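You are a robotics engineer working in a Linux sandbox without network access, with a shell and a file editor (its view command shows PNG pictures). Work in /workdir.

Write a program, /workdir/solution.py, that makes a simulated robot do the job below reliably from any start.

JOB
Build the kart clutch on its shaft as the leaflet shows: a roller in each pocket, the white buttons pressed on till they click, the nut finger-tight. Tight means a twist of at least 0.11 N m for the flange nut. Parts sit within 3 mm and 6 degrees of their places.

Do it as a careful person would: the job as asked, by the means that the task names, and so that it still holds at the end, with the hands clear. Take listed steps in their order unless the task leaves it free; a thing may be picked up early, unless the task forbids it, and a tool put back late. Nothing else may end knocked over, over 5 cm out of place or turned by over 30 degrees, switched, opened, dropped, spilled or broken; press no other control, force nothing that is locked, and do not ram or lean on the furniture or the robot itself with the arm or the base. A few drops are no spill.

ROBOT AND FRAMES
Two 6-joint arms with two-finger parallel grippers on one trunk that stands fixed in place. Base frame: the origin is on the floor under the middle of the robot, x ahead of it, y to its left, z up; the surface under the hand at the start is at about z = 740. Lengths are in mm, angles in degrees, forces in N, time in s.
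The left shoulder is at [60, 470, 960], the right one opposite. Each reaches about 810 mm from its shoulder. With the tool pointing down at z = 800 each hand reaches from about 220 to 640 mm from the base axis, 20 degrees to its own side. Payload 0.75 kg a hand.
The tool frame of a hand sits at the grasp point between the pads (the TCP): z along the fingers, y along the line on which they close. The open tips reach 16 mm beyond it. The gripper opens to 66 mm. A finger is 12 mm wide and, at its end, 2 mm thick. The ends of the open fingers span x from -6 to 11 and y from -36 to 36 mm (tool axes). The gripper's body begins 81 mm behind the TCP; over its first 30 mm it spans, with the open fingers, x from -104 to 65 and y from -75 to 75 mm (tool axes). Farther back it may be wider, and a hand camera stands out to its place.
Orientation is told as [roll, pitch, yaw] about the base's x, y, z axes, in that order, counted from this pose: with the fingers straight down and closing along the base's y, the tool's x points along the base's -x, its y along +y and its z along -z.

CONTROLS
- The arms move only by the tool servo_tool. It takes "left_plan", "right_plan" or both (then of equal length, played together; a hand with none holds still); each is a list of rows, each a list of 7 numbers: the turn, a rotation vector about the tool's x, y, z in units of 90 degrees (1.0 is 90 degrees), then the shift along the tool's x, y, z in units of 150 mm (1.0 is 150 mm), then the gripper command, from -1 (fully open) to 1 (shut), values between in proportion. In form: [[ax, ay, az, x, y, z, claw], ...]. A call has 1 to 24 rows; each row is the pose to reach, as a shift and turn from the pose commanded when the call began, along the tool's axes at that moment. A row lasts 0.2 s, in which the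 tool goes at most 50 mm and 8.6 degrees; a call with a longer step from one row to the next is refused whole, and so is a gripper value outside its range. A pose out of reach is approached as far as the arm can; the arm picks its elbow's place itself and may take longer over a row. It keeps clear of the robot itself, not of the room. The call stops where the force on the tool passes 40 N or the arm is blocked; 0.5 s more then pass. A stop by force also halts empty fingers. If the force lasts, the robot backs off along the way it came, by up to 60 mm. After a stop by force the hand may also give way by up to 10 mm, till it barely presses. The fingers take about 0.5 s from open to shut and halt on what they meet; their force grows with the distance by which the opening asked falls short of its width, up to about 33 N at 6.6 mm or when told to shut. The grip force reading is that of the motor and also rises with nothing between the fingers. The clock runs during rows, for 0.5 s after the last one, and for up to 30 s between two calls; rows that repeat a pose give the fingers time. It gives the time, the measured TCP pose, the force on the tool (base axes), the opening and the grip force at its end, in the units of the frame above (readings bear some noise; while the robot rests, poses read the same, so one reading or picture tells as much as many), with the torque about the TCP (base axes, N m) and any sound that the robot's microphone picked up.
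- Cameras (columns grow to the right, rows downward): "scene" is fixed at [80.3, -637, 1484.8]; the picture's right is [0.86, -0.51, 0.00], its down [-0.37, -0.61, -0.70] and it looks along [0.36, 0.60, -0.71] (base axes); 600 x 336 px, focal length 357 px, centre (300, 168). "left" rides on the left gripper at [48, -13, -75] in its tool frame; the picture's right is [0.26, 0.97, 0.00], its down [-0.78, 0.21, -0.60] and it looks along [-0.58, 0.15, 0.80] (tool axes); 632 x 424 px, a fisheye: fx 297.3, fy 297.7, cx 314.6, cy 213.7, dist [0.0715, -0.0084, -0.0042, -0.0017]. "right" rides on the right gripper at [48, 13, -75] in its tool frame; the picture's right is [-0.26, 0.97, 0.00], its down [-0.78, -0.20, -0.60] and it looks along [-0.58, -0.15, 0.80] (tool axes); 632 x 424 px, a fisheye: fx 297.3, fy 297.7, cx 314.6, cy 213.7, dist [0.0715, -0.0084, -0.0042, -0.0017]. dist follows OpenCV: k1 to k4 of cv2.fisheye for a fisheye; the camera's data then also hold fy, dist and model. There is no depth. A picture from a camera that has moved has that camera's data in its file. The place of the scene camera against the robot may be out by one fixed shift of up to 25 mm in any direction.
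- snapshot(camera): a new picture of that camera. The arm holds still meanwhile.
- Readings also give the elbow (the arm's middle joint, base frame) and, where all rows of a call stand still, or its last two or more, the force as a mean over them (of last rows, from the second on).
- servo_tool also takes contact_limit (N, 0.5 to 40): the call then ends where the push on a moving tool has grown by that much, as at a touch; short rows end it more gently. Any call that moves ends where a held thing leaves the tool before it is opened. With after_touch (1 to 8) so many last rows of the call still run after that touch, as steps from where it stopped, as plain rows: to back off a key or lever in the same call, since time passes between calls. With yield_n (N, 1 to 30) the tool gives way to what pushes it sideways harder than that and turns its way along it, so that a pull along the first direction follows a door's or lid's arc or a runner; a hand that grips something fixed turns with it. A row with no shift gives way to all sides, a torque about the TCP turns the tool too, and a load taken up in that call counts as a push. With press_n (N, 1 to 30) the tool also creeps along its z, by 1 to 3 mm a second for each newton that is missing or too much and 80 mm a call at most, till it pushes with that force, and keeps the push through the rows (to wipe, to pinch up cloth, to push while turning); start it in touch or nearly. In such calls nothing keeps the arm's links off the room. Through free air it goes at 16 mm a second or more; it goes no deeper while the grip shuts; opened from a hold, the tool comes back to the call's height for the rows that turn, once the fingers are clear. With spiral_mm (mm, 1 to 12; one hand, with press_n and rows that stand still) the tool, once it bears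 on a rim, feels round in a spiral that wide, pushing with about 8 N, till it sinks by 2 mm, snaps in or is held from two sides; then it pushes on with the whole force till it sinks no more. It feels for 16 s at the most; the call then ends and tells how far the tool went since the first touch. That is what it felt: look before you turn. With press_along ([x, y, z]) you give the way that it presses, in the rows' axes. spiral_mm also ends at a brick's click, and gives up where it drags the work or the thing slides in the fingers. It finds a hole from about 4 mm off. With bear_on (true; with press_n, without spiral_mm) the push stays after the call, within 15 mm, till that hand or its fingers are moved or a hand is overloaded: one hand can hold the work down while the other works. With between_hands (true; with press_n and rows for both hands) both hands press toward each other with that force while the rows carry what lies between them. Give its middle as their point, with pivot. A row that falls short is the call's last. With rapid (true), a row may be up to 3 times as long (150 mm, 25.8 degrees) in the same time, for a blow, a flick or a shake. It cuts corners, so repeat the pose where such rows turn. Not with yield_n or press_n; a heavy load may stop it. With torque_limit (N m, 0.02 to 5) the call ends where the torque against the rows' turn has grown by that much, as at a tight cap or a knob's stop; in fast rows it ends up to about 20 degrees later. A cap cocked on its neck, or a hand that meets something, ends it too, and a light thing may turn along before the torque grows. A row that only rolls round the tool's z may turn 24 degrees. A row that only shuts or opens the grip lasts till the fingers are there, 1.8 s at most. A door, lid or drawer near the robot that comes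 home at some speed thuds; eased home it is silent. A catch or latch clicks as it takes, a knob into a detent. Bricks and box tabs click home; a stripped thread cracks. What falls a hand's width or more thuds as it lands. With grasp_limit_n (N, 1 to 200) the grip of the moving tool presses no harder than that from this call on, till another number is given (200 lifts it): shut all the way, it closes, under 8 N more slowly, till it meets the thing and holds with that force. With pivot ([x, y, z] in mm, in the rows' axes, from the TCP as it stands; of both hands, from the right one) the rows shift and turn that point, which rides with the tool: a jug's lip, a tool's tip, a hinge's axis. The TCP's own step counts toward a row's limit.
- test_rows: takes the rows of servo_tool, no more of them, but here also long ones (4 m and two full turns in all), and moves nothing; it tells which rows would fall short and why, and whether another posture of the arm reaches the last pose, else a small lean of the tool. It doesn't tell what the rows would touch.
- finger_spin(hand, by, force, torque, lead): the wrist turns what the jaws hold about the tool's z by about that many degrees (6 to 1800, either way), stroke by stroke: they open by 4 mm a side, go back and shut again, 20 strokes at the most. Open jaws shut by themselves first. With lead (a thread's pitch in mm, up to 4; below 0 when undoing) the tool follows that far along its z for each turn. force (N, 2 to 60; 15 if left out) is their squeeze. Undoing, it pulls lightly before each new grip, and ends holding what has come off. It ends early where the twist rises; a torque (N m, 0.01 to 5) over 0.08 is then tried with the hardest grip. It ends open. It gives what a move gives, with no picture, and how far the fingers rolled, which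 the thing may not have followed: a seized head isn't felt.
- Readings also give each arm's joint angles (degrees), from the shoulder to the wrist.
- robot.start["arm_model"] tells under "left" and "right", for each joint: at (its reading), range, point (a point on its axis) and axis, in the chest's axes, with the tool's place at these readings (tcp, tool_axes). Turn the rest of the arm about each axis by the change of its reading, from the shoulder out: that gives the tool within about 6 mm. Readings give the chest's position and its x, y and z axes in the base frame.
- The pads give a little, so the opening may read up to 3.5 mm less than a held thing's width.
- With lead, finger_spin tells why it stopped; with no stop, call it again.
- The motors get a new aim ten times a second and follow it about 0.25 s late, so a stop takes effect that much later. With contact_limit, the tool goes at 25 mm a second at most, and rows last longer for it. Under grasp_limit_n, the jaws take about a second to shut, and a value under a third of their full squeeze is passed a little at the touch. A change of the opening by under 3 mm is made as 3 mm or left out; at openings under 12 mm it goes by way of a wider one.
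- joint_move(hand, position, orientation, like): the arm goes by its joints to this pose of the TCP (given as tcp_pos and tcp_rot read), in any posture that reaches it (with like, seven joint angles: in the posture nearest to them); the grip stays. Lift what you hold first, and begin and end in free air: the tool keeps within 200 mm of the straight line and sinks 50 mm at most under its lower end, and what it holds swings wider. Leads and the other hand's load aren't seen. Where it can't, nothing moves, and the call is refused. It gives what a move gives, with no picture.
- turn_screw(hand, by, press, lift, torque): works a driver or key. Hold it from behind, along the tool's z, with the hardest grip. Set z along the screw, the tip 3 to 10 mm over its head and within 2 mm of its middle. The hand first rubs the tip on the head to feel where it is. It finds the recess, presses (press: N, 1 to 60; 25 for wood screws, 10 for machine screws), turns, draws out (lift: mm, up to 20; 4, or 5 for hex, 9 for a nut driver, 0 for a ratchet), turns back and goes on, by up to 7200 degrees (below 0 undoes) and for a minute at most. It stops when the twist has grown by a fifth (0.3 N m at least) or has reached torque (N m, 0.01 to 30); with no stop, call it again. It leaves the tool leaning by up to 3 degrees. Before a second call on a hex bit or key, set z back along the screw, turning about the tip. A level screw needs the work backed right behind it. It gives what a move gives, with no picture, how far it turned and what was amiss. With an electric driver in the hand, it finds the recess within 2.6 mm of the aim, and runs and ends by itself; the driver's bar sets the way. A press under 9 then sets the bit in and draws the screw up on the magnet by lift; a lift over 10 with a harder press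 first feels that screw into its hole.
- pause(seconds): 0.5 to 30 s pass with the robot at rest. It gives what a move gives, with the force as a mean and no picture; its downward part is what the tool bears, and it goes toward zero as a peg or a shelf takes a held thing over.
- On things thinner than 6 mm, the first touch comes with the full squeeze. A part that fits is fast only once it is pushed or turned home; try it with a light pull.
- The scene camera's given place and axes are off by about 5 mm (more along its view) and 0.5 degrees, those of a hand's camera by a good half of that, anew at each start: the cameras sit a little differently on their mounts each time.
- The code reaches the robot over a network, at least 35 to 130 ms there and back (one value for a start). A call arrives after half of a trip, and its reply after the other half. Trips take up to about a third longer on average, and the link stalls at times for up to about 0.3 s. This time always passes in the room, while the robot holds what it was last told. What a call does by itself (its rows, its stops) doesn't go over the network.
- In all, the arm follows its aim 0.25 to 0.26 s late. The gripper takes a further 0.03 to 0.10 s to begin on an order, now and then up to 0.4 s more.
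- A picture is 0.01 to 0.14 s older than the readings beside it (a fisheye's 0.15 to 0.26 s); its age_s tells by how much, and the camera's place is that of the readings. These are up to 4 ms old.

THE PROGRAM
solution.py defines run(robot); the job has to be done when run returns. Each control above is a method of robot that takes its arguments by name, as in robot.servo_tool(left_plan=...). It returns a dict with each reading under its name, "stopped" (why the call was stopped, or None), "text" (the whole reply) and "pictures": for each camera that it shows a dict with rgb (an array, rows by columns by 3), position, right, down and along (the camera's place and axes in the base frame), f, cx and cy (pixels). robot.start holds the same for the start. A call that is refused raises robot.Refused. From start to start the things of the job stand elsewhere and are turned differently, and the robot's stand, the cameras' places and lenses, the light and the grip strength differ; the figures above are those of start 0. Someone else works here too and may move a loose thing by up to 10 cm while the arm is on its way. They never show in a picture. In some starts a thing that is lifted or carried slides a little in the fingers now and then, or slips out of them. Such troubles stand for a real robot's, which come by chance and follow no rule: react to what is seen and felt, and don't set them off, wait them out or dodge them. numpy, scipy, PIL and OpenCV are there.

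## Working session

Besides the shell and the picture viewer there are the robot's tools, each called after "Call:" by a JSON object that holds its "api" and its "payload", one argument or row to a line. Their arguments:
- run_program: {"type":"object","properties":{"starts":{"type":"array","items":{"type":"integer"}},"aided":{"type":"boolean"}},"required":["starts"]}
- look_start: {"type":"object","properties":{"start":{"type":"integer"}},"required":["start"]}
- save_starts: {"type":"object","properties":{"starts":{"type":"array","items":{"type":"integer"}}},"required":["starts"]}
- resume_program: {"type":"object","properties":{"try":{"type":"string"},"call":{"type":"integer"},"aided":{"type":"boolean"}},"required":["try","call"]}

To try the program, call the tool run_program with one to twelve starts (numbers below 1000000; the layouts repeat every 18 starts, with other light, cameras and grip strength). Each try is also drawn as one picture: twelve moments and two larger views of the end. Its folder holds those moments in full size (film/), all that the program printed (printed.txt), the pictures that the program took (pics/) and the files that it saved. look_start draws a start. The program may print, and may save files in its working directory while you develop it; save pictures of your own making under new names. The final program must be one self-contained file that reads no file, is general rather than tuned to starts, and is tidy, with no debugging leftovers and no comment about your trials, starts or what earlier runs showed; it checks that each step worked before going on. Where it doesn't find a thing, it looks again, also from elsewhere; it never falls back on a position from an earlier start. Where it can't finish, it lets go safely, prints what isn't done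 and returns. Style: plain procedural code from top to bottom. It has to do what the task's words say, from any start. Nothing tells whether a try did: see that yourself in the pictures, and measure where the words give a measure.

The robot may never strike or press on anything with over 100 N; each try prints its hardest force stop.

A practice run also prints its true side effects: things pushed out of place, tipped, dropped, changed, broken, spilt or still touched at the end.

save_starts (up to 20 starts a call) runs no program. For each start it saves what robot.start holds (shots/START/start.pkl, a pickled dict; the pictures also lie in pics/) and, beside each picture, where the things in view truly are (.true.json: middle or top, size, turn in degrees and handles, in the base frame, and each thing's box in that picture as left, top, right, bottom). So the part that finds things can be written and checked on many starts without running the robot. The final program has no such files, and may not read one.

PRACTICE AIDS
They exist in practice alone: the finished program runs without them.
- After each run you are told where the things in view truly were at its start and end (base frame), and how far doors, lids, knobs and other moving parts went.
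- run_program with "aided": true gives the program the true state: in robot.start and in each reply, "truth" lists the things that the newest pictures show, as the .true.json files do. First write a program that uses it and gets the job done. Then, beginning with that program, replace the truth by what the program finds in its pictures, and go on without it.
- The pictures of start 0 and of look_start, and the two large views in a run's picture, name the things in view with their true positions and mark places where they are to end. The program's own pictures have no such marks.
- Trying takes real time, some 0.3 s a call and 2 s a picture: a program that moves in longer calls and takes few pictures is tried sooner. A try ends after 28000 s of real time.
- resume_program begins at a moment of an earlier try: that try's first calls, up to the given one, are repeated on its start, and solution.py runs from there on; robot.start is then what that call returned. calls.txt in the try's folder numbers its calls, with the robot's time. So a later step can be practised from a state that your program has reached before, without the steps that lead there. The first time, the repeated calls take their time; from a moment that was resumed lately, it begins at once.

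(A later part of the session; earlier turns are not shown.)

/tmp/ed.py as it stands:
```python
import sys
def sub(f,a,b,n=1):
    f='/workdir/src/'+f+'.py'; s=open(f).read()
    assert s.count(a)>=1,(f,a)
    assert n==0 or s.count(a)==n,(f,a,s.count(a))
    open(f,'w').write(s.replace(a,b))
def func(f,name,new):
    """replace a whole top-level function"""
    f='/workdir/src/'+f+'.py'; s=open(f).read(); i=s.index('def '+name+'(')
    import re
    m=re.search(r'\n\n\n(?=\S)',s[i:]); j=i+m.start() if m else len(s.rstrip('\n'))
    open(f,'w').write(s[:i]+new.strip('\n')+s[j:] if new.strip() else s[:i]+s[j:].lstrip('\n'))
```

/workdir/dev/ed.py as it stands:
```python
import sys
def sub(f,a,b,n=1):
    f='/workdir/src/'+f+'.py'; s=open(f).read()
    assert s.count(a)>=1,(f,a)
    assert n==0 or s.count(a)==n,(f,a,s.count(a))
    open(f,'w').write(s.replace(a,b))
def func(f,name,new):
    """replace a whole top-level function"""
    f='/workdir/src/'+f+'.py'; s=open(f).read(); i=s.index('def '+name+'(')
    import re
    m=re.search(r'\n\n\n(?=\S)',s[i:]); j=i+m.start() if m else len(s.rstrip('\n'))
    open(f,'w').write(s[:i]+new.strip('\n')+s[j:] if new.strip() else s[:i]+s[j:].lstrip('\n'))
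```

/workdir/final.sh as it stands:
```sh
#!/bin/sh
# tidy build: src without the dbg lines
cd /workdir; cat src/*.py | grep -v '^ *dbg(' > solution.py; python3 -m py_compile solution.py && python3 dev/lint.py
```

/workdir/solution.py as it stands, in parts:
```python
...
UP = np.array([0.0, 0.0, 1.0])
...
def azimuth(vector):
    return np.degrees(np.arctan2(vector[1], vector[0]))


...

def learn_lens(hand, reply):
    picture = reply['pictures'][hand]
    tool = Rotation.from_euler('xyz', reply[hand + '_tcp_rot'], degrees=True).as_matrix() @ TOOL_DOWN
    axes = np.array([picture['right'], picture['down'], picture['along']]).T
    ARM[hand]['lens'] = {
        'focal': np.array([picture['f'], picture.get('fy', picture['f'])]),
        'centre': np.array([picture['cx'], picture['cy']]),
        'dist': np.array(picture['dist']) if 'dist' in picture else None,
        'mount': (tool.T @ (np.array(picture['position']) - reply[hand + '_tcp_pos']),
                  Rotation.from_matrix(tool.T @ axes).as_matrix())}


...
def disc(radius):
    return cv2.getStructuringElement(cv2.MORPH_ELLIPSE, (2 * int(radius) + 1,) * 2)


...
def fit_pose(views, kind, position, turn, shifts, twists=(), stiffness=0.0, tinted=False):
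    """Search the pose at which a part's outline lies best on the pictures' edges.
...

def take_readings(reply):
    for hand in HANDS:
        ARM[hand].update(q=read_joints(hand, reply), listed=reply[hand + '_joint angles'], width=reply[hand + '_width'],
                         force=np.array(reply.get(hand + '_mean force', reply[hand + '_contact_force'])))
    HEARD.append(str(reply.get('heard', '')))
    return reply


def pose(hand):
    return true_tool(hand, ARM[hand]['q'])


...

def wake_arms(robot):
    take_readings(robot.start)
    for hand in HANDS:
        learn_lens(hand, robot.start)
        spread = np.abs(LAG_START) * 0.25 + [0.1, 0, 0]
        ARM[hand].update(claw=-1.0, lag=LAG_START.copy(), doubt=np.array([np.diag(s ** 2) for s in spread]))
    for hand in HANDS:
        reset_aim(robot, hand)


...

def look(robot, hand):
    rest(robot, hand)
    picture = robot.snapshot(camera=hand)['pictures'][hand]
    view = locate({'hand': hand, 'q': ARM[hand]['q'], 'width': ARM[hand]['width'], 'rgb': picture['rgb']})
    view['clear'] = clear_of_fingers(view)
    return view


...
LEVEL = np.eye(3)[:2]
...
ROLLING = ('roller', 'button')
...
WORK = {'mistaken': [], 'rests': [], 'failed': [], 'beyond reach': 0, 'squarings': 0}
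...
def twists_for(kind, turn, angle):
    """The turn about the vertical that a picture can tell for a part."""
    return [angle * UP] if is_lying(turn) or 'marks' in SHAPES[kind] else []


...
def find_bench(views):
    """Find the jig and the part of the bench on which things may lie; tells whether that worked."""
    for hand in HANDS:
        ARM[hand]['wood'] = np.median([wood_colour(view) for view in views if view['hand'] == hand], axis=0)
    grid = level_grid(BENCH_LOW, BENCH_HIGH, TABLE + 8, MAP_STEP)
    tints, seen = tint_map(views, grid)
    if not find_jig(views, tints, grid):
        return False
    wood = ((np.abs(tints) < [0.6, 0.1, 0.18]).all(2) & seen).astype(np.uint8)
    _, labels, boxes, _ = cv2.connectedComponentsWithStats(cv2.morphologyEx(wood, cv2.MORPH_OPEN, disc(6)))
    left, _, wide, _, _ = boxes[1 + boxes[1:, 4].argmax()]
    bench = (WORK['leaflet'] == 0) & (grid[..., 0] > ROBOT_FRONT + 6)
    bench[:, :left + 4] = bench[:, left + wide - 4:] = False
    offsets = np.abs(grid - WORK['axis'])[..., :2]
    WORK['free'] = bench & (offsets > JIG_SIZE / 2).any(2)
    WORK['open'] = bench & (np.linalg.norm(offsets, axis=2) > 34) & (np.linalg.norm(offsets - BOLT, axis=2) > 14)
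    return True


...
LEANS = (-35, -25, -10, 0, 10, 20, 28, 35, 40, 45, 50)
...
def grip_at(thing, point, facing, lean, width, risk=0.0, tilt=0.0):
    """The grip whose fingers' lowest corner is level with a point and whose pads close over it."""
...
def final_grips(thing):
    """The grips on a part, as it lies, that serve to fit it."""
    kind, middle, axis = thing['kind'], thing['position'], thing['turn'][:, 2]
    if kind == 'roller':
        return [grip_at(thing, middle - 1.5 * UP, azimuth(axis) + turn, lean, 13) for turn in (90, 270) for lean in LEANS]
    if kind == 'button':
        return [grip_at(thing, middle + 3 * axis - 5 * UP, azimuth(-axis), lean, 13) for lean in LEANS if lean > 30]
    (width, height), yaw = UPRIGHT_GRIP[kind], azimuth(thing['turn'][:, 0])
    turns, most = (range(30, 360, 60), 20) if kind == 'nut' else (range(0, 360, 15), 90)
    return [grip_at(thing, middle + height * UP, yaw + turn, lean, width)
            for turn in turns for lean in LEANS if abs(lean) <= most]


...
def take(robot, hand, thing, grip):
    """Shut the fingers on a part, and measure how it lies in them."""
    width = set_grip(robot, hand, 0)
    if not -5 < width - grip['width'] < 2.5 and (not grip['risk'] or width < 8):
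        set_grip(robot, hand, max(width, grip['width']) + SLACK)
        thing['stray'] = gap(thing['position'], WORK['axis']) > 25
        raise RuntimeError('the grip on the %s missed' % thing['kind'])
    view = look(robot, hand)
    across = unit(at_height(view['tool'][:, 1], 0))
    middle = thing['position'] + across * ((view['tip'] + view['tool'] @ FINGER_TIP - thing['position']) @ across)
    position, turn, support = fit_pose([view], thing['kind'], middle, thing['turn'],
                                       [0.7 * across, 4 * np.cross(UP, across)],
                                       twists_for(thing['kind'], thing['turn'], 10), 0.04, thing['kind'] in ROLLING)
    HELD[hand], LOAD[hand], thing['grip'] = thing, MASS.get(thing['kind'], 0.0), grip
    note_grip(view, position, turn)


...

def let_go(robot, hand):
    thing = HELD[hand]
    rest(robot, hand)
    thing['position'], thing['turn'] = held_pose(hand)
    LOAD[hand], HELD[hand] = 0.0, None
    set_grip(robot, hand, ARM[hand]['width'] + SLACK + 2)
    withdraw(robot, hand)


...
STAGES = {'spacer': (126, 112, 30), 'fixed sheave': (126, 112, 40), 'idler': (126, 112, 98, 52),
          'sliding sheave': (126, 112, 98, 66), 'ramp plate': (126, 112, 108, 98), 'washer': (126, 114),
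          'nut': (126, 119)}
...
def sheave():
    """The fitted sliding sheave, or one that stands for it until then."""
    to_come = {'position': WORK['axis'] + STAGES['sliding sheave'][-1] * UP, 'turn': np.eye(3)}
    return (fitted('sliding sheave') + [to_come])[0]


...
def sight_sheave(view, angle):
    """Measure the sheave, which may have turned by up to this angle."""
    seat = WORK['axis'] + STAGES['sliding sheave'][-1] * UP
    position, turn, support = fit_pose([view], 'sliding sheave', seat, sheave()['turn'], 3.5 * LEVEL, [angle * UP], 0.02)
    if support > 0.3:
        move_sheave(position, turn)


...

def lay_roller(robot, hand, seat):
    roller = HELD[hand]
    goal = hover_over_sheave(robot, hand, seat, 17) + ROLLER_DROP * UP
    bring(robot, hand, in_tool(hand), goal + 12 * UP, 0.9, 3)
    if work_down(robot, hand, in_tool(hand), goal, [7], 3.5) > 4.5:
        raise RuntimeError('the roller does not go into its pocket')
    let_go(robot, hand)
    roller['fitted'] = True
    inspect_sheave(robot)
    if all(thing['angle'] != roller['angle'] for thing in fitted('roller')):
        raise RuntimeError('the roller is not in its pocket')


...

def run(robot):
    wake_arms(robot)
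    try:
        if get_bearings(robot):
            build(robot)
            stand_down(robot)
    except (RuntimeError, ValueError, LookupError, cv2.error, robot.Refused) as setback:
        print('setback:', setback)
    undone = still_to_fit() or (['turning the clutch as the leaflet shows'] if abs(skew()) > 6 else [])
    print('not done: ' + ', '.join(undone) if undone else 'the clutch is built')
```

```bash
cd /workdir && cat > /tmp/e.py <<'E'
exec(open('/workdir/dev/ed.py').read())
sub('60_find',"    _, labels, boxes, _ = cv2.connectedComponentsWithStats(cv2.morphologyEx(wood, cv2.MORPH_OPEN, disc(6)))","    boxes = cv2.connectedComponentsWithStats(cv2.morphologyEx(wood, cv2.MORPH_OPEN, disc(6)))[2]")
sub('70_handling',"""    position, turn, support = fit_pose([view], thing['kind'], middle, thing['turn'],
                                       [0.7 * across, 4 * np.cross(UP, across)],
                                       twists_for(thing['kind'], thing['turn'], 10), 0.04, thing['kind'] in ROLLING)
    dbg('in hand', (position - middle) @ np.array([np.cross(across, UP), across, UP]).T, support)""",
"""    position, turn, _ = fit_pose([view], thing['kind'], middle, thing['turn'], [0.7 * across, 4 * np.cross(UP, across)],
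                                 twists_for(thing['kind'], thing['turn'], 10), 0.04, thing['kind'] in ROLLING)
    dbg('in hand', (position - middle) @ np.array([np.cross(across, UP), across, UP]).T, _)""")
sub('65_plan',"""        return [grip_at(thing, middle - 1.5 * UP, azimuth(axis) + turn, lean, 13) for turn in (90, 270) for lean in LEANS]""",
"""        return [grip_at(thing, middle - 1.5 * UP, azimuth(axis) + turn, lean, 13)
                for turn in (90, 270) for lean in LEANS]""")
sub('85_pockets',"""    seat = WORK['axis'] + STAGES['sliding sheave'][-1] * UP
    position, turn, support = fit_pose([view], 'sliding sheave', seat, sheave()['turn'], 3.5 * LEVEL, [angle * UP], 0.02)
""","""    seat, turn = WORK['axis'] + STAGES['sliding sheave'][-1] * UP, sheave()['turn']
    position, turn, support = fit_pose([view], 'sliding sheave', seat, turn, 3.5 * LEVEL, [angle * UP], 0.02)
""")
sub('20_camera',"def learn_lens(hand, reply):\n",'def learn_lens(hand, reply):\n    """Keep the lens data and the mount of a hand\'s camera."""\n')
sub('50_motion',"def take_readings(reply):\n",'def take_readings(reply):\n    """Keep the joint angles, openings, forces and sounds of a reply."""\n')
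sub('50_motion',"def wake_arms(robot):\n",'def wake_arms(robot):\n    """Take the first readings and give both arms a known aim."""\n')
sub('55_survey',"def look(robot, hand):\n",'def look(robot, hand):\n    """A picture from a hand at rest, with its true pose."""\n')
sub('70_handling',"def let_go(robot, hand):\n",'def let_go(robot, hand):\n    """Open the fingers round the held part and lift them clear."""\n')
sub('85_pockets',"def lay_roller(robot, hand, seat):\n",'def lay_roller(robot, hand, seat):\n    """Lay the held roller in its pocket and look whether it is there."""\n')
sub('90_run',"def run(robot):\n",'def run(robot):\n    """Do the job, and print how far it got."""\n')
E
python3 /tmp/e.py && ./final.sh && sed -n 1,14p solution.py && tail -42 solution.py && rm -rf src_034 && cp -r src src_034 && cp solution.py final_034.py; df -h /workdir | tail -1
```

```text
unused top: set()
2069 lines; no docstring: []
"""Builds the kart clutch on its shaft as the leaflet shows.

The hand cameras first survey the bench: its wood grain calibrates the arms, and the parts are
found by their colours and outlines. Then, in the leaflet's order, each part is measured from
close by, taken, fitted and checked. After a setback the hands are cleared, what went missing is
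looked for, and the step is tried again. Lengths are in mm, angles in degrees, forces in N.
"""
import cv2
import numpy as np
from scipy.optimize import differential_evolution
from scipy.spatial.transform import Rotation

# ---------------------------------------------------------------- geometry

    fewest, setbacks, moves, upset = len(still_to_fit()), 0, 0, False
    while setbacks < 9 and moves < 30:
        try:
            if upset:
                recover(robot)
            upset = False
            if not still_to_fit() or setbacks > 6:
                break
            advance(robot, still_to_fit()[0])
        except (RuntimeError, ValueError, cv2.error, robot.Refused) as setback:
            print('setback:', setback)
            setbacks, upset = setbacks + 1, True
        except LookupError as loss:
            print(loss)
            break
        moves += 1
        if len(still_to_fit()) < fewest:
            fewest, setbacks, moves = len(still_to_fit()), 0, 0


def stand_down(robot):
    """Set down whatever a hand still holds, and park both arms."""
    for hand in HANDS:
        if HELD[hand]:
            work_down(robot, hand, in_tool(hand), at_height(held_pose(hand)[0], TABLE), [], np.inf)
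            let_go(robot, hand)
        withdraw(robot, hand)
    for hand in HANDS:
        travel(robot, hand, PARK[hand])


def run(robot):
    """Do the job, and print how far it got."""
    wake_arms(robot)
    try:
        if get_bearings(robot):
            build(robot)
            stand_down(robot)
    except (RuntimeError, ValueError, LookupError, cv2.error, robot.Refused) as setback:
        print('setback:', setback)
    undone = still_to_fit() or (['turning the clutch as the leaflet shows'] if abs(skew()) > 6 else [])
    print('not done: ' + ', '.join(undone) if undone else 'the clutch is built')
/dev/vda        252G   13G   69G  16% /
```

Call:
{"api": "run_program", "payload": {
  "starts": [200,201,202,203,204,205,206,207,208,209,210,211],
  "aided": false
}}

```text
start 200: the program ran to its end; ended at 1284 s after 536 calls; force stops 0; side effects: none; picture: runs/034_start200/film.png
truly, at the start (base frame, mm): shaft spacer middle [556.0, -149.0, 745.0], turned 25.0 degrees; fixed sheave middle [426.0, 90.0, 769.0], turned 82.0 degrees; idler bushing middle [490.0, -14.0, 747.0], turned 47.0 degrees; sliding sheave middle [435.0, 267.0, 756.0], turned 165.0 degrees; roller weight middle [405.0, -250.0, 757.0], turned 7.0 degrees; roller weight middle [410.0, -292.0, 757.0], turned 7.0 degrees; roller weight middle [415.0, -334.0, 757.0], turned 7.0 degrees; roller weight middle [455.0, -245.0, 757.0], turned 7.0 degrees; roller weight middle [460.0, -286.0, 757.0], turned 7.0 degrees; roller weight middle [464.0, -328.0, 757.0], turned 7.0 degrees; ramp plate middle [299.0, -425.0, 748.0], turned -169.0 degrees; thick washer middle [587.0, -89.0, 742.0], turned 28.0 degrees; slide button middle [539.0, -230.0, 746.0], turned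 59.0 degrees; slide button middle [521.0, -89.0, 746.0], turned -18.0 degrees; slide button middle [360.0, -73.0, 746.0], turned 83.0 degrees; flange nut middle [269.0, -214.0, 747.0], turned -142.0 degrees
truly, at the end (base frame, mm): fixed sheave middle [444.0, -110.0, 809.0], turned 98.0 degrees; idler bushing middle [445.0, -109.0, 799.0], turned 47.0 degrees; sliding sheave middle [426.0, 325.0, 756.0], turned -84.0 degrees; roller weight middle [404.0, -251.0, 757.0], turned 7.0 degrees; roller weight middle [409.0, -293.0, 757.0], turned 7.0 degrees; roller weight middle [414.0, -334.0, 757.0], turned 7.0 degrees; roller weight middle [267.0, -116.0, 749.0], turned -59.0 degrees; roller weight middle [459.0, -286.0, 757.0], turned 7.0 degrees; roller weight middle [464.0, -328.0, 757.0], turned 7.0 degrees; ramp plate middle [299.0, -425.0, 748.0], turned -169.0 degrees; thick washer middle [274.0, -40.0, 742.0], turned 118.0 degrees; slide button middle [539.0, -230.0, 746.0], turned 59.0 degrees; slide button middle [272.0, 38.0, 746.0], turned -28.0 degrees; slide button middle [360.0, -73.0, 746.0], turned 83.0 degrees; flange nut middle [269.0, -214.0, 747.0], turned -142.0 degrees; roller rest middle [434.0, -289.0, 746.0], turned -83.0 degrees
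setback: the spacer is not where it was
setback: the sliding sheave slipped out of the fingers
setback: the sliding sheave slipped out of the fingers
setback: the sliding sheave is not where it was
no sliding sheave is to be seen
not done: sliding sheave, roller, roller, roller, roller, roller, roller, button, button, button, ramp plate, washer, nut

start 201: the program ran to its end; ended at 2000 s after 792 calls; force stops 0; side effects: none; picture: runs/034_start201/film.png
truly, at the start (base frame, mm): shaft spacer middle [365.0, 81.0, 745.0], turned 37.0 degrees; fixed sheave middle [506.0, 87.0, 769.0], turned 11.0 degrees; idler bushing middle [278.0, 166.0, 747.0], turned 137.0 degrees; sliding sheave middle [644.0, 225.0, 756.0], turned 97.0 degrees; roller weight middle [372.0, -226.0, 757.0], turned -4.0 degrees; roller weight middle [369.0, -268.0, 757.0], turned -4.0 degrees; roller weight middle [365.0, -310.0, 757.0], turned -4.0 degrees; roller weight middle [422.0, -230.0, 757.0], turned -4.0 degrees; roller weight middle [418.0, -272.0, 757.0], turned -4.0 degrees; roller weight middle [415.0, -314.0, 757.0], turned -4.0 degrees; ramp plate middle [498.0, -446.0, 748.0], turned -84.0 degrees; thick washer middle [340.0, -143.0, 742.0], turned 9.0 degrees; slide button middle [626.0, -76.0, 746.0], turned -150.0 degrees; slide button middle [362.0, -374.0, 746.0], turned 146.0 degrees; slide button middle [406.0, -477.0, 746.0], turned 28.0 degrees; flange nut middle [475.0, -9.0, 747.0], turned 72.0 degrees
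truly, at the end (base frame, mm): fixed sheave middle [495.0, -110.0, 809.0], turned -13.0 degrees; idler bushing middle [496.0, -111.0, 799.0], turned 158.0 degrees; sliding sheave middle [495.0, -110.0, 822.0], turned 147.0 degrees; roller weight middle [497.0, -77.0, 827.0], turned -93.0 degrees; roller weight middle [463.0, -126.0, 827.0], turned 29.0 degrees; roller weight middle [468.0, -92.0, 827.0], turned 147.0 degrees; roller weight middle [493.0, -146.0, 827.0], turned 87.0 degrees; ramp plate middle [495.0, -110.0, 846.0], turned -91.0 degrees; thick washer middle [496.0, -110.0, 856.0], turned 63.0 degrees; slide button middle [518.0, -75.0, 839.0], turned -27.0 degrees; slide button middle [453.0, -108.0, 840.0], turned -158.0 degrees; slide button middle [515.0, -147.0, 839.0], turned -128.0 degrees; flange nut middle [495.0, -110.0, 866.0], turned 77.0 degrees; roller rest middle [393.0, -270.0, 746.0], turned -94.0 degrees
setback: the nut slipped out of the fingers
setback: the right arm was held up on its way
the clutch is built

start 202: the program ran to its end; ended at 1864 s after 752 calls; force stops 0; side effects: none; picture: runs/034_start202/film.png
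truly, at the start (base frame, mm): shaft spacer middle [439.0, 174.0, 745.0], turned 156.0 degrees; fixed sheave middle [253.0, -49.0, 769.0], turned 3.0 degrees; idler bushing middle [460.0, 104.0, 747.0], turned 147.0 degrees; sliding sheave middle [487.0, 340.0, 756.0], turned -64.0 degrees; roller weight middle [444.0, -197.0, 757.0], turned -27.0 degrees; roller weight middle [424.0, -234.0, 757.0], turned -27.0 degrees; roller weight middle [405.0, -272.0, 757.0], turned -27.0 degrees; roller weight middle [488.0, -220.0, 757.0], turned -27.0 degrees; roller weight middle [469.0, -257.0, 757.0], turned -27.0 degrees; roller weight middle [450.0, -295.0, 757.0], turned -27.0 degrees; ramp plate middle [453.0, -532.0, 748.0], turned -35.0 degrees; thick washer middle [255.0, -284.0, 742.0], turned -98.0 degrees; slide button middle [296.0, -156.0, 746.0], turned -17.0 degrees; slide button middle [383.0, -429.0, 746.0], turned 174.0 degrees; slide button middle [581.0, -296.0, 746.0], turned -174.0 degrees; flange nut middle [605.0, -65.0, 747.0], turned 165.0 degrees
truly, at the end (base frame, mm): fixed sheave middle [444.0, -60.0, 809.0], turned 2.0 degrees; idler bushing middle [444.0, -60.0, 799.0], turned -167.0 degrees; sliding sheave middle [445.0, -60.0, 822.0], turned -88.0 degrees; roller weight middle [475.0, -40.0, 827.0], turned -148.0 degrees; roller weight middle [446.0, -93.0, 827.0], turned -88.0 degrees; roller weight middle [474.0, -75.0, 827.0], turned -28.0 degrees; roller weight middle [417.0, -78.0, 827.0], turned -147.0 degrees; roller weight middle [442.0, -24.0, 827.0], turned 92.0 degrees; ramp plate middle [445.0, -60.0, 846.0], turned 30.0 degrees; thick washer middle [445.0, -59.0, 856.0], turned 142.0 degrees; slide button middle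 [467.0, -96.0, 839.0], turned -149.0 degrees; slide button middle [464.0, -23.0, 839.0], turned 117.0 degrees; slide button middle [403.0, -62.0, 839.0], turned 116.0 degrees; flange nut middle [445.0, -60.0, 866.0], turned -118.0 degrees; roller rest middle [446.0, -246.0, 746.0], turned -118.0 degrees
the clutch is built

start 203: the program ran to its end; ended at 1983 s after 740 calls; force stops 0; side effects: none; picture: runs/034_start203/film.png
truly, at the start (base frame, mm): shaft spacer middle [449.0, -14.0, 745.0], turned -79.0 degrees; fixed sheave middle [312.0, 64.0, 769.0], turned 73.0 degrees; idler bushing middle [557.0, -46.0, 747.0], turned 119.0 degrees; sliding sheave middle [462.0, 234.0, 756.0], turned -86.0 degrees; roller weight middle [469.0, -338.0, 757.0], turned 24.0 degrees; roller weight middle [486.0, -376.0, 757.0], turned 24.0 degrees; roller weight middle [503.0, -414.0, 757.0], turned 24.0 degrees; roller weight middle [515.0, -317.0, 757.0], turned 24.0 degrees; roller weight middle [532.0, -356.0, 757.0], turned 24.0 degrees; roller weight middle [549.0, -394.0, 757.0], turned 24.0 degrees; ramp plate middle [426.0, -579.0, 748.0], turned 147.0 degrees; thick washer middle [308.0, -238.0, 742.0], turned -34.0 degrees; slide button middle [394.0, -342.0, 746.0], turned -58.0 degrees; slide button middle [544.0, -569.0, 746.0], turned -101.0 degrees; slide button middle [612.0, -294.0, 746.0], turned 42.0 degrees; flange nut middle [574.0, -168.0, 747.0], turned -154.0 degrees
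truly, at the end (base frame, mm): shaft spacer middle [446.0, -160.0, 775.0], turned -63.0 degrees; fixed sheave middle [445.0, -160.0, 809.0], turned 73.0 degrees; idler bushing middle [446.0, -160.0, 799.0], turned 164.0 degrees; sliding sheave middle [445.0, -160.0, 822.0], turned -91.0 degrees; roller weight middle [415.0, -141.0, 827.0], turned -32.0 degrees; roller weight middle [444.0, -195.0, 827.0], turned 88.0 degrees; ramp plate middle [444.0, -160.0, 846.0], turned 150.0 degrees; thick washer middle [446.0, -160.0, 856.0], turned 21.0 degrees; slide button middle [403.0, -159.0, 839.0], turned -156.0 degrees; slide button middle [467.0, -124.0, 839.0], turned -46.0 degrees; slide button middle [465.0, -197.0, 839.0], turned -68.0 degrees; flange nut middle [273.0, 31.0, 747.0], turned -2.0 degrees; roller rest middle [507.0, -366.0, 746.0], turned -66.0 degrees
setback: the nut slipped out of the fingers
setback: the sliding sheave slipped out of the fingers
setback: the nut slipped out of the fingers
not done: nut

start 204: the program ran to its end; ended at 1824 s after 724 calls; force stops 0; side effects: none; picture: runs/034_start204/film.png
truly, at the start (base frame, mm): shaft spacer middle [314.0, 99.0, 745.0], turned -13.0 degrees; fixed sheave middle [414.0, 236.0, 769.0], turned 19.0 degrees; idler bushing middle [520.0, 153.0, 747.0], turned 169.0 degrees; sliding sheave middle [533.0, 405.0, 756.0], turned -153.0 degrees; roller weight middle [325.0, -126.0, 757.0], turned 31.0 degrees; roller weight middle [347.0, -162.0, 757.0], turned 31.0 degrees; roller weight middle [369.0, -197.0, 757.0], turned 31.0 degrees; roller weight middle [368.0, -100.0, 757.0], turned 31.0 degrees; roller weight middle [390.0, -135.0, 757.0], turned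 31.0 degrees; roller weight middle [412.0, -171.0, 757.0], turned 31.0 degrees; ramp plate middle [423.0, -388.0, 748.0], turned -80.0 degrees; thick washer middle [500.0, -128.0, 742.0], turned 134.0 degrees; slide button middle [389.0, -271.0, 746.0], turned -23.0 degrees; slide button middle [307.0, 2.0, 746.0], turned -129.0 degrees; slide button middle [451.0, -285.0, 746.0], turned -114.0 degrees; flange nut middle [478.0, -71.0, 747.0], turned -157.0 degrees
truly, at the end (base frame, mm): fixed sheave middle [445.0, 39.0, 809.0], turned 62.0 degrees; sliding sheave middle [444.0, 40.0, 822.0], turned -90.0 degrees; roller weight middle [416.0, 23.0, 827.0], turned 30.0 degrees; roller weight middle [475.0, 21.0, 827.0], turned 150.0 degrees; roller weight middle [445.0, 7.0, 827.0], turned -90.0 degrees; ramp plate middle [444.0, 40.0, 846.0], turned -88.0 degrees; thick washer middle [445.0, 39.0, 856.0], turned -133.0 degrees; slide button middle [402.0, 40.0, 839.0], turned -146.0 degrees; slide button middle [465.0, 76.0, 839.0], turned 105.0 degrees; slide button middle [465.0, 4.0, 839.0], turned 177.0 degrees; flange nut middle [445.0, 40.0, 866.0], turned -128.0 degrees
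the clutch is built

start 205: the program ran to its end; ended at 2106 s after 835 calls; force stops 0; side effects: none; picture: runs/034_start205/film.png
truly, at the start (base frame, mm): shaft spacer middle [378.0, 76.0, 745.0], turned -172.0 degrees; fixed sheave middle [369.0, 206.0, 769.0], turned 88.0 degrees; idler bushing middle [581.0, -18.0, 747.0], turned 144.0 degrees; sliding sheave middle [573.0, 359.0, 756.0], turned 68.0 degrees; roller weight middle [484.0, -205.0, 757.0], turned -11.0 degrees; roller weight middle [476.0, -246.0, 757.0], turned -11.0 degrees; roller weight middle [468.0, -287.0, 757.0], turned -11.0 degrees; roller weight middle [533.0, -214.0, 757.0], turned -11.0 degrees; roller weight middle [525.0, -255.0, 757.0], turned -11.0 degrees; roller weight middle [517.0, -297.0, 757.0], turned -11.0 degrees; ramp plate middle [475.0, -425.0, 748.0], turned -13.0 degrees; thick washer middle [250.0, -370.0, 742.0], turned 39.0 degrees; slide button middle [369.0, -111.0, 746.0], turned 160.0 degrees; slide button middle [187.0, -178.0, 746.0], turned 101.0 degrees; slide button middle [395.0, -311.0, 746.0], turned -97.0 degrees; flange nut middle [303.0, -15.0, 747.0], turned -103.0 degrees
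truly, at the end (base frame, mm): fixed sheave middle [445.0, -59.0, 809.0], turned 122.0 degrees; sliding sheave middle [445.0, -59.0, 822.0], turned 150.0 degrees; roller weight middle [414.0, -41.0, 827.0], turned -30.0 degrees; roller weight middle [416.0, -76.0, 827.0], turned -149.0 degrees; roller weight middle [446.0, -92.0, 827.0], turned -90.0 degrees; ramp plate middle [445.0, -61.0, 846.0], turned 30.0 degrees; thick washer middle [446.0, -60.0, 856.0], turned -165.0 degrees; slide button middle [466.0, -95.0, 839.0], turned -90.0 degrees; slide button middle [403.0, -59.0, 839.0], turned 99.0 degrees; slide button middle [466.0, -23.0, 839.0], turned 170.0 degrees; flange nut middle [445.0, -60.0, 866.0], turned -57.0 degrees; roller rest middle [499.0, -251.0, 746.0], turned -101.0 degrees
setback: the sliding sheave slipped out of the fingers
setback: the fingers met something over the button
the clutch is built

start 206: the program ran to its end; ended at 2271 s after 928 calls; force stops 0; side effects: none; picture: runs/034_start206/film.png
truly, at the start (base frame, mm): shaft spacer middle [562.0, 82.0, 745.0], turned -149.0 degrees; fixed sheave middle [694.0, 325.0, 769.0], turned -28.0 degrees; idler bushing middle [624.0, -152.0, 747.0], turned -122.0 degrees; sliding sheave middle [279.0, 292.0, 756.0], turned -178.0 degrees; roller weight middle [484.0, -179.0, 757.0], turned -3.0 degrees; roller weight middle [482.0, -221.0, 757.0], turned -3.0 degrees; roller weight middle [480.0, -263.0, 757.0], turned -3.0 degrees; roller weight middle [534.0, -182.0, 757.0], turned -3.0 degrees; roller weight middle [532.0, -224.0, 757.0], turned -3.0 degrees; roller weight middle [530.0, -266.0, 757.0], turned -3.0 degrees; ramp plate middle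 [563.0, -433.0, 748.0], turned -155.0 degrees; thick washer middle [360.0, -334.0, 742.0], turned 41.0 degrees; slide button middle [388.0, -220.0, 746.0], turned -128.0 degrees; slide button middle [408.0, -286.0, 746.0], turned 155.0 degrees; slide button middle [689.0, -253.0, 746.0], turned 68.0 degrees; flange nut middle [395.0, -82.0, 747.0], turned -104.0 degrees
truly, at the end (base frame, mm): fixed sheave middle [495.0, -60.0, 809.0], turned 94.0 degrees; sliding sheave middle [495.0, -60.0, 822.0], turned -88.0 degrees; roller weight middle [523.0, -44.0, 827.0], turned -148.0 degrees; roller weight middle [493.0, -24.0, 827.0], turned 92.0 degrees; roller weight middle [465.0, -79.0, 827.0], turned 32.0 degrees; roller weight middle [466.0, -45.0, 827.0], turned 152.0 degrees; roller weight middle [525.0, -76.0, 827.0], turned -28.0 degrees; roller weight middle [495.0, -93.0, 827.0], turned -88.0 degrees; ramp plate middle [495.0, -60.0, 846.0], turned -90.0 degrees; thick washer middle [496.0, -60.0, 856.0], turned -169.0 degrees; slide button middle [515.0, -23.0, 839.0], turned 39.0 degrees; slide button middle [453.0, -62.0, 839.0], turned -179.0 degrees; slide button middle [517.0, -96.0, 839.0], turned -121.0 degrees; flange nut middle [495.0, -60.0, 866.0], turned -100.0 degrees; roller rest middle [504.0, -223.0, 746.0], turned -93.0 degrees
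setback: the fixed sheave is not where it was
setback: the button does not click
the clutch is built

start 207: the program ran to its end; ended at 2011 s after 807 calls; force stops 0; side effects: none; picture: runs/034_start207/film.png
truly, at the start (base frame, mm): shaft spacer middle [358.0, -119.0, 745.0], turned 158.0 degrees; fixed sheave middle [559.0, 152.0, 769.0], turned -106.0 degrees; idler bushing middle [623.0, -194.0, 747.0], turned 179.0 degrees; sliding sheave middle [362.0, 349.0, 756.0], turned 77.0 degrees; roller weight middle [470.0, -246.0, 757.0], turned -12.0 degrees; roller weight middle [461.0, -287.0, 757.0], turned -12.0 degrees; roller weight middle [452.0, -328.0, 757.0], turned -12.0 degrees; roller weight middle [519.0, -256.0, 757.0], turned -12.0 degrees; roller weight middle [510.0, -297.0, 757.0], turned -12.0 degrees; roller weight middle [501.0, -338.0, 757.0], turned -12.0 degrees; ramp plate middle [639.0, -382.0, 748.0], turned 129.0 degrees; thick washer middle [464.0, 53.0, 742.0], turned -8.0 degrees; slide button middle [614.0, -113.0, 746.0], turned -62.0 degrees; slide button middle [601.0, -64.0, 746.0], turned -29.0 degrees; slide button middle [325.0, -445.0, 746.0], turned 161.0 degrees; flange nut middle [463.0, -522.0, 747.0], turned -27.0 degrees
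truly, at the end (base frame, mm): fixed sheave middle [495.0, -110.0, 809.0], turned -75.0 degrees; sliding sheave middle [496.0, -110.0, 822.0], turned 148.0 degrees; roller weight middle [497.0, -74.0, 827.0], turned -92.0 degrees; roller weight middle [466.0, -126.0, 827.0], turned -152.0 degrees; roller weight middle [495.0, -142.0, 827.0], turned -92.0 degrees; roller weight middle [526.0, -130.0, 827.0], turned 148.0 degrees; roller weight middle [468.0, -93.0, 827.0], turned 148.0 degrees; roller weight middle [526.0, -94.0, 827.0], turned 28.0 degrees; ramp plate middle [496.0, -110.0, 846.0], turned 150.0 degrees; thick washer middle [495.0, -111.0, 856.0], turned 29.0 degrees; slide button middle [454.0, -108.0, 839.0], turned 152.0 degrees; slide button middle [518.0, -74.0, 839.0], turned -40.0 degrees; slide button middle [515.0, -147.0, 839.0], turned -124.0 degrees; flange nut middle [495.0, -110.0, 866.0], turned -178.0 degrees; roller rest middle [484.0, -292.0, 746.0], turned -102.0 degrees
the clutch is built

start 208: the program ran to its end; ended at 1961 s after 766 calls; force stops 0; side effects: none; picture: runs/034_start208/film.png
truly, at the start (base frame, mm): shaft spacer middle [268.0, -4.0, 745.0], turned 57.0 degrees; fixed sheave middle [492.0, 80.0, 769.0], turned 87.0 degrees; idler bushing middle [356.0, 221.0, 747.0], turned 153.0 degrees; sliding sheave middle [518.0, 286.0, 756.0], turned 107.0 degrees; roller weight middle [407.0, -218.0, 757.0], turned -34.0 degrees; roller weight middle [383.0, -253.0, 757.0], turned -34.0 degrees; roller weight middle [360.0, -287.0, 757.0], turned -34.0 degrees; roller weight middle [448.0, -246.0, 757.0], turned -34.0 degrees; roller weight middle [425.0, -281.0, 757.0], turned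 -34.0 degrees; roller weight middle [401.0, -315.0, 757.0], turned -34.0 degrees; ramp plate middle [509.0, -486.0, 748.0], turned -76.0 degrees; thick washer middle [606.0, -129.0, 742.0], turned 80.0 degrees; slide button middle [370.0, -88.0, 746.0], turned 164.0 degrees; slide button middle [611.0, -495.0, 746.0], turned 111.0 degrees; slide button middle [567.0, -361.0, 746.0], turned 128.0 degrees; flange nut middle [594.0, -19.0, 747.0], turned 144.0 degrees
truly, at the end (base frame, mm): fixed sheave middle [494.0, -110.0, 809.0], turned 123.0 degrees; sliding sheave middle [495.0, -110.0, 822.0], turned 28.0 degrees; roller weight middle [465.0, -90.0, 827.0], turned 148.0 degrees; roller weight middle [526.0, -94.0, 827.0], turned 28.0 degrees; roller weight middle [466.0, -126.0, 827.0], turned -152.0 degrees; roller weight middle [493.0, -143.0, 827.0], turned -93.0 degrees; roller weight middle [524.0, -128.0, 827.0], turned -32.0 degrees; roller weight middle [498.0, -74.0, 827.0], turned -92.0 degrees; ramp plate middle [495.0, -110.0, 846.0], turned 149.0 degrees; thick washer middle [495.0, -110.0, 856.0], turned 110.0 degrees; slide button middle [518.0, -75.0, 839.0], turned -81.0 degrees; slide button middle [515.0, -147.0, 839.0], turned -80.0 degrees; slide button middle [453.0, -108.0, 839.0], turned -156.0 degrees; flange nut middle [495.0, -110.0, 866.0], turned 105.0 degrees; roller rest middle [403.0, -267.0, 746.0], turned -124.0 degrees
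setback: the spacer is not where it was
the clutch is built

start 209: the program ran to its end; ended at 1921 s after 779 calls; force stops 0; side effects: none; picture: runs/034_start209/film.png
truly, at the start (base frame, mm): shaft spacer middle [355.0, -49.0, 745.0], turned 38.0 degrees; fixed sheave middle [521.0, 141.0, 769.0], turned -2.0 degrees; idler bushing middle [629.0, 226.0, 747.0], turned 103.0 degrees; sliding sheave middle [603.0, 336.0, 756.0], turned -26.0 degrees; roller weight middle [602.0, -214.0, 757.0], turned -30.0 degrees; roller weight middle [581.0, -250.0, 757.0], turned -30.0 degrees; roller weight middle [560.0, -286.0, 757.0], turned -30.0 degrees; roller weight middle [645.0, -239.0, 757.0], turned -30.0 degrees; roller weight middle [624.0, -275.0, 757.0], turned -30.0 degrees; roller weight middle [603.0, -312.0, 757.0], turned -30.0 degrees; ramp plate middle [613.0, -464.0, 748.0], turned 17.0 degrees; thick washer middle [483.0, -334.0, 742.0], turned -84.0 degrees; slide button middle [330.0, -235.0, 746.0], turned -130.0 degrees; slide button middle [363.0, -126.0, 746.0], turned -142.0 degrees; slide button middle [621.0, -40.0, 746.0], turned 63.0 degrees; flange nut middle [423.0, 34.0, 747.0], turned 68.0 degrees
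truly, at the end (base frame, mm): fixed sheave middle [545.0, -60.0, 809.0], turned -65.0 degrees; sliding sheave middle [544.0, -59.0, 822.0], turned 166.0 degrees; roller weight middle [512.0, -52.0, 827.0], turned -16.0 degrees; roller weight middle [534.0, -24.0, 827.0], turned -74.0 degrees; roller weight middle [519.0, -85.0, 827.0], turned -134.0 degrees; roller weight middle [576.0, -67.0, 827.0], turned 166.0 degrees; ramp plate middle [613.0, -464.0, 748.0], turned 17.0 degrees; thick washer middle [483.0, -334.0, 742.0], turned -84.0 degrees; slide button middle [504.0, -71.0, 839.0], turned 165.0 degrees; flange nut middle [423.0, 34.0, 747.0], turned 68.0 degrees; roller rest middle [602.0, -263.0, 746.0], turned -120.0 degrees
setback: the spacer slipped out of the fingers
setback: the roller has shifted too far in the fingers
setback: the button is beyond reach
setback: the button is beyond reach
the button is beyond reach
not done: button, ramp plate, washer, nut

start 210: the program ran to its end; ended at 1983 s after 786 calls; force stops 0; side effects: none; picture: runs/034_start210/film.png
truly, at the start (base frame, mm): shaft spacer middle [276.0, -2.0, 745.0], turned -177.0 degrees; fixed sheave middle [573.0, 338.0, 769.0], turned -117.0 degrees; idler bushing middle [522.0, 205.0, 747.0], turned 26.0 degrees; sliding sheave middle [380.0, 209.0, 756.0], turned -52.0 degrees; roller weight middle [473.0, -68.0, 757.0], turned -29.0 degrees; roller weight middle [453.0, -105.0, 757.0], turned -29.0 degrees; roller weight middle [433.0, -141.0, 757.0], turned -29.0 degrees; roller weight middle [517.0, -92.0, 757.0], turned -29.0 degrees; roller weight middle [497.0, -129.0, 757.0], turned -29.0 degrees; roller weight middle [477.0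, -165.0, 757.0], turned -29.0 degrees; ramp plate middle [649.0, -257.0, 748.0], turned 121.0 degrees; thick washer middle [498.0, -238.0, 742.0], turned -13.0 degrees; slide button middle [353.0, 85.0, 746.0], turned -98.0 degrees; slide button middle [603.0, 7.0, 746.0], turned 55.0 degrees; slide button middle [302.0, -75.0, 746.0], turned 81.0 degrees; flange nut middle [585.0, 165.0, 747.0], turned 128.0 degrees
truly, at the end (base frame, mm): fixed sheave middle [495.0, 90.0, 809.0], turned -122.0 degrees; sliding sheave middle [496.0, 90.0, 822.0], turned 28.0 degrees; roller weight middle [464.0, 73.0, 827.0], turned -153.0 degrees; roller weight middle [526.0, 70.0, 827.0], turned 148.0 degrees; roller weight middle [495.0, 57.0, 827.0], turned 88.0 degrees; ramp plate middle [496.0, 90.0, 846.0], turned 150.0 degrees; thick washer middle [494.0, 90.0, 856.0], turned -58.0 degrees; slide button middle [515.0, 53.0, 839.0], turned -78.0 degrees; slide button middle [454.0, 92.0, 839.0], turned -106.0 degrees; slide button middle [518.0, 126.0, 839.0], turned 119.0 degrees; flange nut middle [495.0, 90.0, 866.0], turned -176.0 degrees
setback: the spacer is not where it was
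the clutch is built

start 211: the program ran to its end; ended at 1913 s after 777 calls; force stops 0; side effects: none; picture: runs/034_start211/film.png
truly, at the start (base frame, mm): shaft spacer middle [383.0, -50.0, 745.0], turned -70.0 degrees; fixed sheave middle [539.0, 327.0, 769.0], turned 23.0 degrees; idler bushing middle [366.0, 340.0, 747.0], turned -53.0 degrees; sliding sheave middle [412.0, 491.0, 756.0], turned 177.0 degrees; roller weight middle [474.0, -16.0, 757.0], turned -12.0 degrees; roller weight middle [465.0, -57.0, 757.0], turned -12.0 degrees; roller weight middle [456.0, -98.0, 757.0], turned -12.0 degrees; roller weight middle [522.0, -27.0, 757.0], turned -12.0 degrees; roller weight middle [513.0, -68.0, 757.0], turned -12.0 degrees; roller weight middle [504.0, -109.0, 757.0], turned -12.0 degrees; ramp plate middle [316.0, -269.0, 748.0], turned 56.0 degrees; thick washer middle [566.0, -183.0, 742.0], turned 30.0 degrees; slide button middle [413.0, -221.0, 746.0], turned -15.0 degrees; slide button middle [495.0, -172.0, 746.0], turned -52.0 degrees; slide button middle [594.0, 201.0, 746.0], turned -11.0 degrees; flange nut middle [566.0, 89.0, 747.0], turned 130.0 degrees
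truly, at the end (base frame, mm): fixed sheave middle [445.0, 140.0, 809.0], turned 14.0 degrees; sliding sheave middle [444.0, 140.0, 822.0], turned 149.0 degrees; ramp plate middle [445.0, 140.0, 846.0], turned 31.0 degrees; thick washer middle [445.0, 140.0, 856.0], turned 14.0 degrees; slide button middle [403.0, 141.0, 839.0], turned -106.0 degrees; slide button middle [465.0, 103.0, 839.0], turned -64.0 degrees; slide button middle [466.0, 176.0, 839.0], turned 96.0 degrees; flange nut middle [445.0, 140.0, 866.0], turned -134.0 degrees
the clutch is built
```

```bash
cd /workdir; ls runs/034_start200 runs/034_start200/film; ls runs/034_start200/pics | tail -12; ls runs/034_start200/pics | wc -l; sed -n '150,156p' runs/034_start200/calls.txt | cut -c1-300; tail -45 runs/034_start203/calls.txt | cut -c1-200
```

```text
runs/034_start200:
calls.txt
film
film.png
pics
printed.txt
solution.py

runs/034_start200/film:
00_0s.png
01_39s.png
02_78s.png
03_114s.png
04_196s.png
05_282s.png
06_401s.png
07_555s.png
08_796s.png
09_935s.png
10_1126s.png
11_1284s.png
570_right.json
570_right.png
573_right.json
573_right.png
576_right.json
576_right.png
580_right.json
580_right.png
583_right.json
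583_right.png
586_right.json
586_right.png
238
150 361.0 s snapshot
151 364.3 s servo_tool
152 366.8 s servo_tool
153 369.7 s servo_tool
154 372.3 s servo_tool
155 373.9 s servo_tool
156 374.9 s servo_tool
696 1750.0 s snapshot
697 1765.2 s servo_tool
698 1766.2 s servo_tool
699 1766.2 s snapshot
700 1783.2 s servo_tool
701 1784.2 s servo_tool
702 1784.3 s snapshot
703 1798.7 s servo_tool
704 1799.7 s servo_tool
705 1799.8 s snapshot
706 1817.5 s servo_tool
707 1818.5 s servo_tool
708 1818.5 s snapshot
709 1838.0 s servo_tool
710 1842.6 s servo_tool
711 1846.9 s servo_tool
712 1851.1 s servo_tool
713 1852.1 s servo_tool
714 1852.2 s snapshot
715 1870.1 s servo_tool
716 1874.3 s servo_tool
717 1878.5 s servo_tool
718 1882.8 s servo_tool
719 1883.7 s servo_tool
720 1883.8 s snapshot
721 1898.5 s servo_tool
722 1899.5 s servo_tool
723 1899.6 s snapshot
724 1914.3 s servo_tool
725 1915.3 s servo_tool
726 1915.3 s snapshot
727 1931.3 s servo_tool
728 1932.3 s servo_tool
729 1932.4 s snapshot
730 1946.7 s servo_tool
731 1947.7 s servo_tool
732 1947.8 s snapshot
733 1965.1 s servo_tool
734 1966.2 s servo_tool
735 1966.3 s snapshot
736 1968.8 s servo_tool
737 1971.3 s servo_tool
738 1976.1 s servo_tool
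739 1980.7 s servo_tool
740 1983.2 s servo_tool
```

View /workdir/runs/034_start200/film.png

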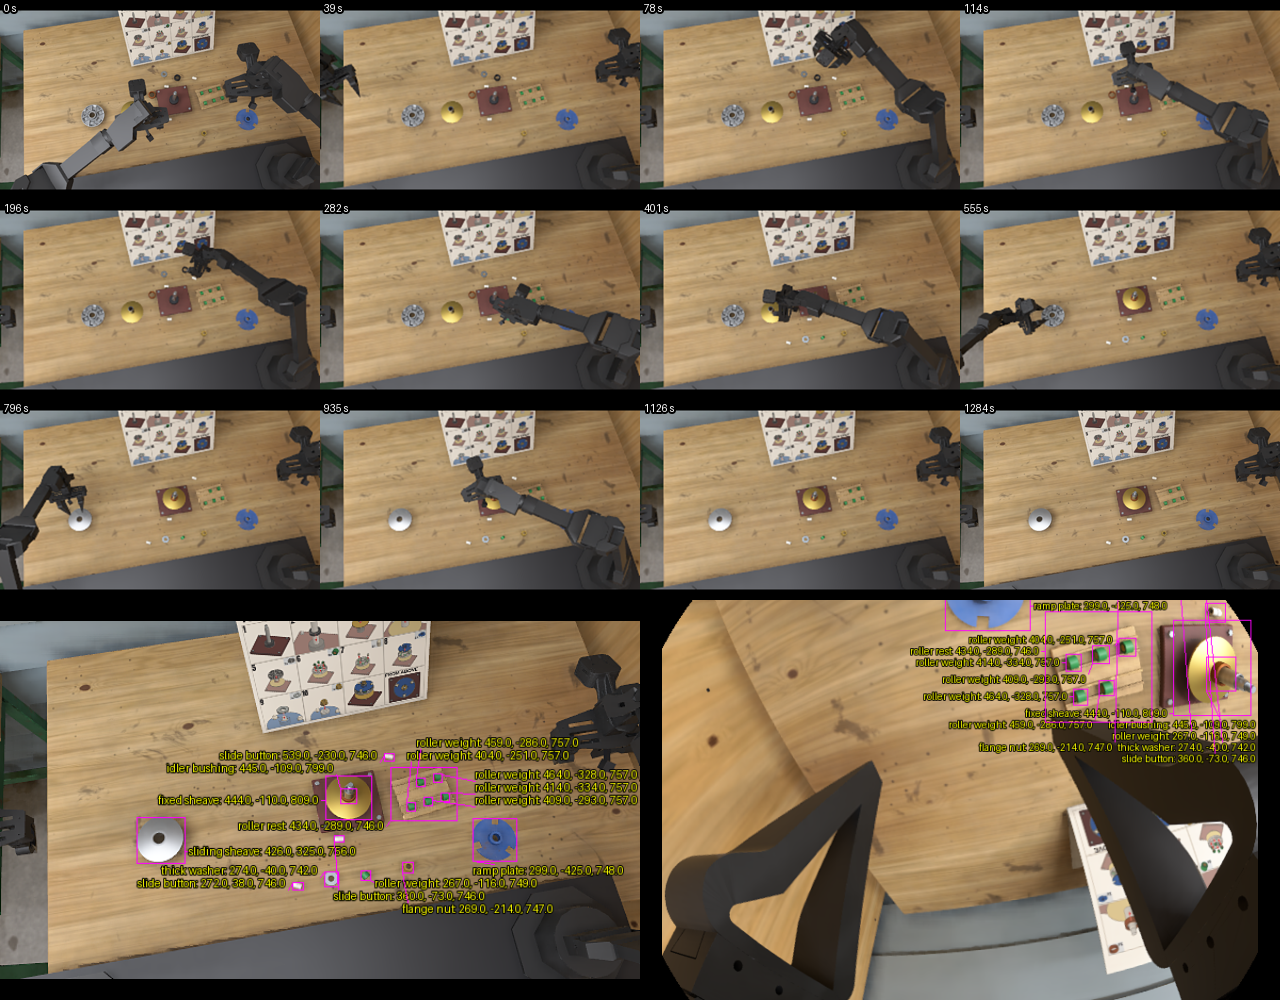

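```bash
cd /workdir && grep -h "slipped" runs/0{24,26,29,30,31,34}_start*/printed.txt | sort | uniq -c | sort -rn; for d in runs/0{24,26,29,30,31,34}_start*; do n=$(grep -c slipped $d/printed.txt); [ $n -gt 0 ] && echo "$d $(grep slipped $d/printed.txt | sed 's/setback: the //;s/ slipped.*//' | tr '\n' ',')"; done; ls -d runs/0{24,26,29,30,31,34}_start* | wc -l; ls runs/034_start200/pics/*.png | sed 's#.*/##' | tr '\n' ' '; cat runs/034_start200/pics/586_right.json
```

```text
      9 setback: the sliding sheave slipped out of the fingers
      6 setback: the nut slipped out of the fingers
      4 setback: the idler slipped out of the fingers
      2 setback: the spacer slipped out of the fingers
      2 setback: the roller slipped out of the fingers
      2 setback: the ramp plate slipped out of the fingers
      2 setback: the button slipped out of the fingers
      1 setback: the washer slipped out of the fingers
runs/024_start10 idler,
runs/024_start16 sliding sheave,
runs/024_start17 nut,
runs/024_start8 idler,
runs/026_start20 idler,
runs/026_start23 sliding sheave,sliding sheave,
runs/026_start26 nut,
runs/026_start31 button,
runs/026_start48 nut,
runs/029_start38 sliding sheave,
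runs/029_start46 washer,idler,ramp plate,
runs/029_start50 roller,
runs/030_start39 button,
runs/030_start62 spacer,
runs/031_start24 sliding sheave,
runs/031_start67 roller,ramp plate,
runs/034_start200 sliding sheave,sliding sheave,
runs/034_start201 nut,
runs/034_start203 nut,sliding sheave,nut,
runs/034_start205 sliding sheave,
runs/034_start209 spacer,
66
000_left.png 000_right.png 000_scene.png 012_left.png 016_left.png 021_left.png 025_left.png 029_left.png 034_left.png 038_left.png 042_left.png 049_right.png 053_right.png 058_right.png 062_right.png 066_right.png 071_right.png 075_right.png 079_right.png 085_right.png 095_right.png 098_right.png 102_right.png 107_right.png 114_right.png 117_right.png 137_right.png 142_right.png 147_right.png 160_right.png 170_right.png 184_right.png 191_right.png 203_right.png 209_right.png 212_right.png 230_right.png 236_right.png 243_right.png 246_right.png 265_right.png 272_left.png 277_left.png 286_left.png 290_left.png 293_left.png 296_left.png 302_left.png 312_left.png 315_left.png 318_left.png 329_left.png 332_left.png 336_left.png 339_left.png 342_left.png 347_left.png 350_left.png 353_left.png 358_right.png 361_right.png 366_right.png 369_right.png 372_right.png 376_right.png 379_right.png 382_right.png 387_left.png 394_left.png 397_left.png 400_left.png 409_left.png 412_left.png 416_left.png 419_left.png 422_left.png 426_left.png 429_left.png 433_left.png 438_right.png 441_right.png 445_right.png 448_right.png 451_right.png 455_right.png 459_right.png 462_right.png 472_left.png 475_left.png 479_left.png 482_left.png 485_left.png 489_left.png 492_left.png 495_left.png 501_right.png 504_right.png 508_right.png 511_right.png 514_right.png 518_right.png 521_right.png 524_right.png 534_left.png 537_left.png 541_left.png 544_left.png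 547_left.png 551_left.png 554_left.png 558_left.png 563_right.png 566_right.png 570_right.png 573_right.png 576_right.png 580_right.png 583_right.png 586_right.png {"position": [285.1, -370.2, 1089.5], "right": [0.2509, 0.9509, 0.181], "down": [0.9069, -0.2962, 0.2996], "along": [0.3386, 0.089, -0.9368], "f": 297.3, "cx": 314.6, "cy": 213.7, "fy": 297.7, "dist": [0.0715, -0.0084, -0.0042, -0.0017], "model": "fisheye", "age_s": 0.232}
```

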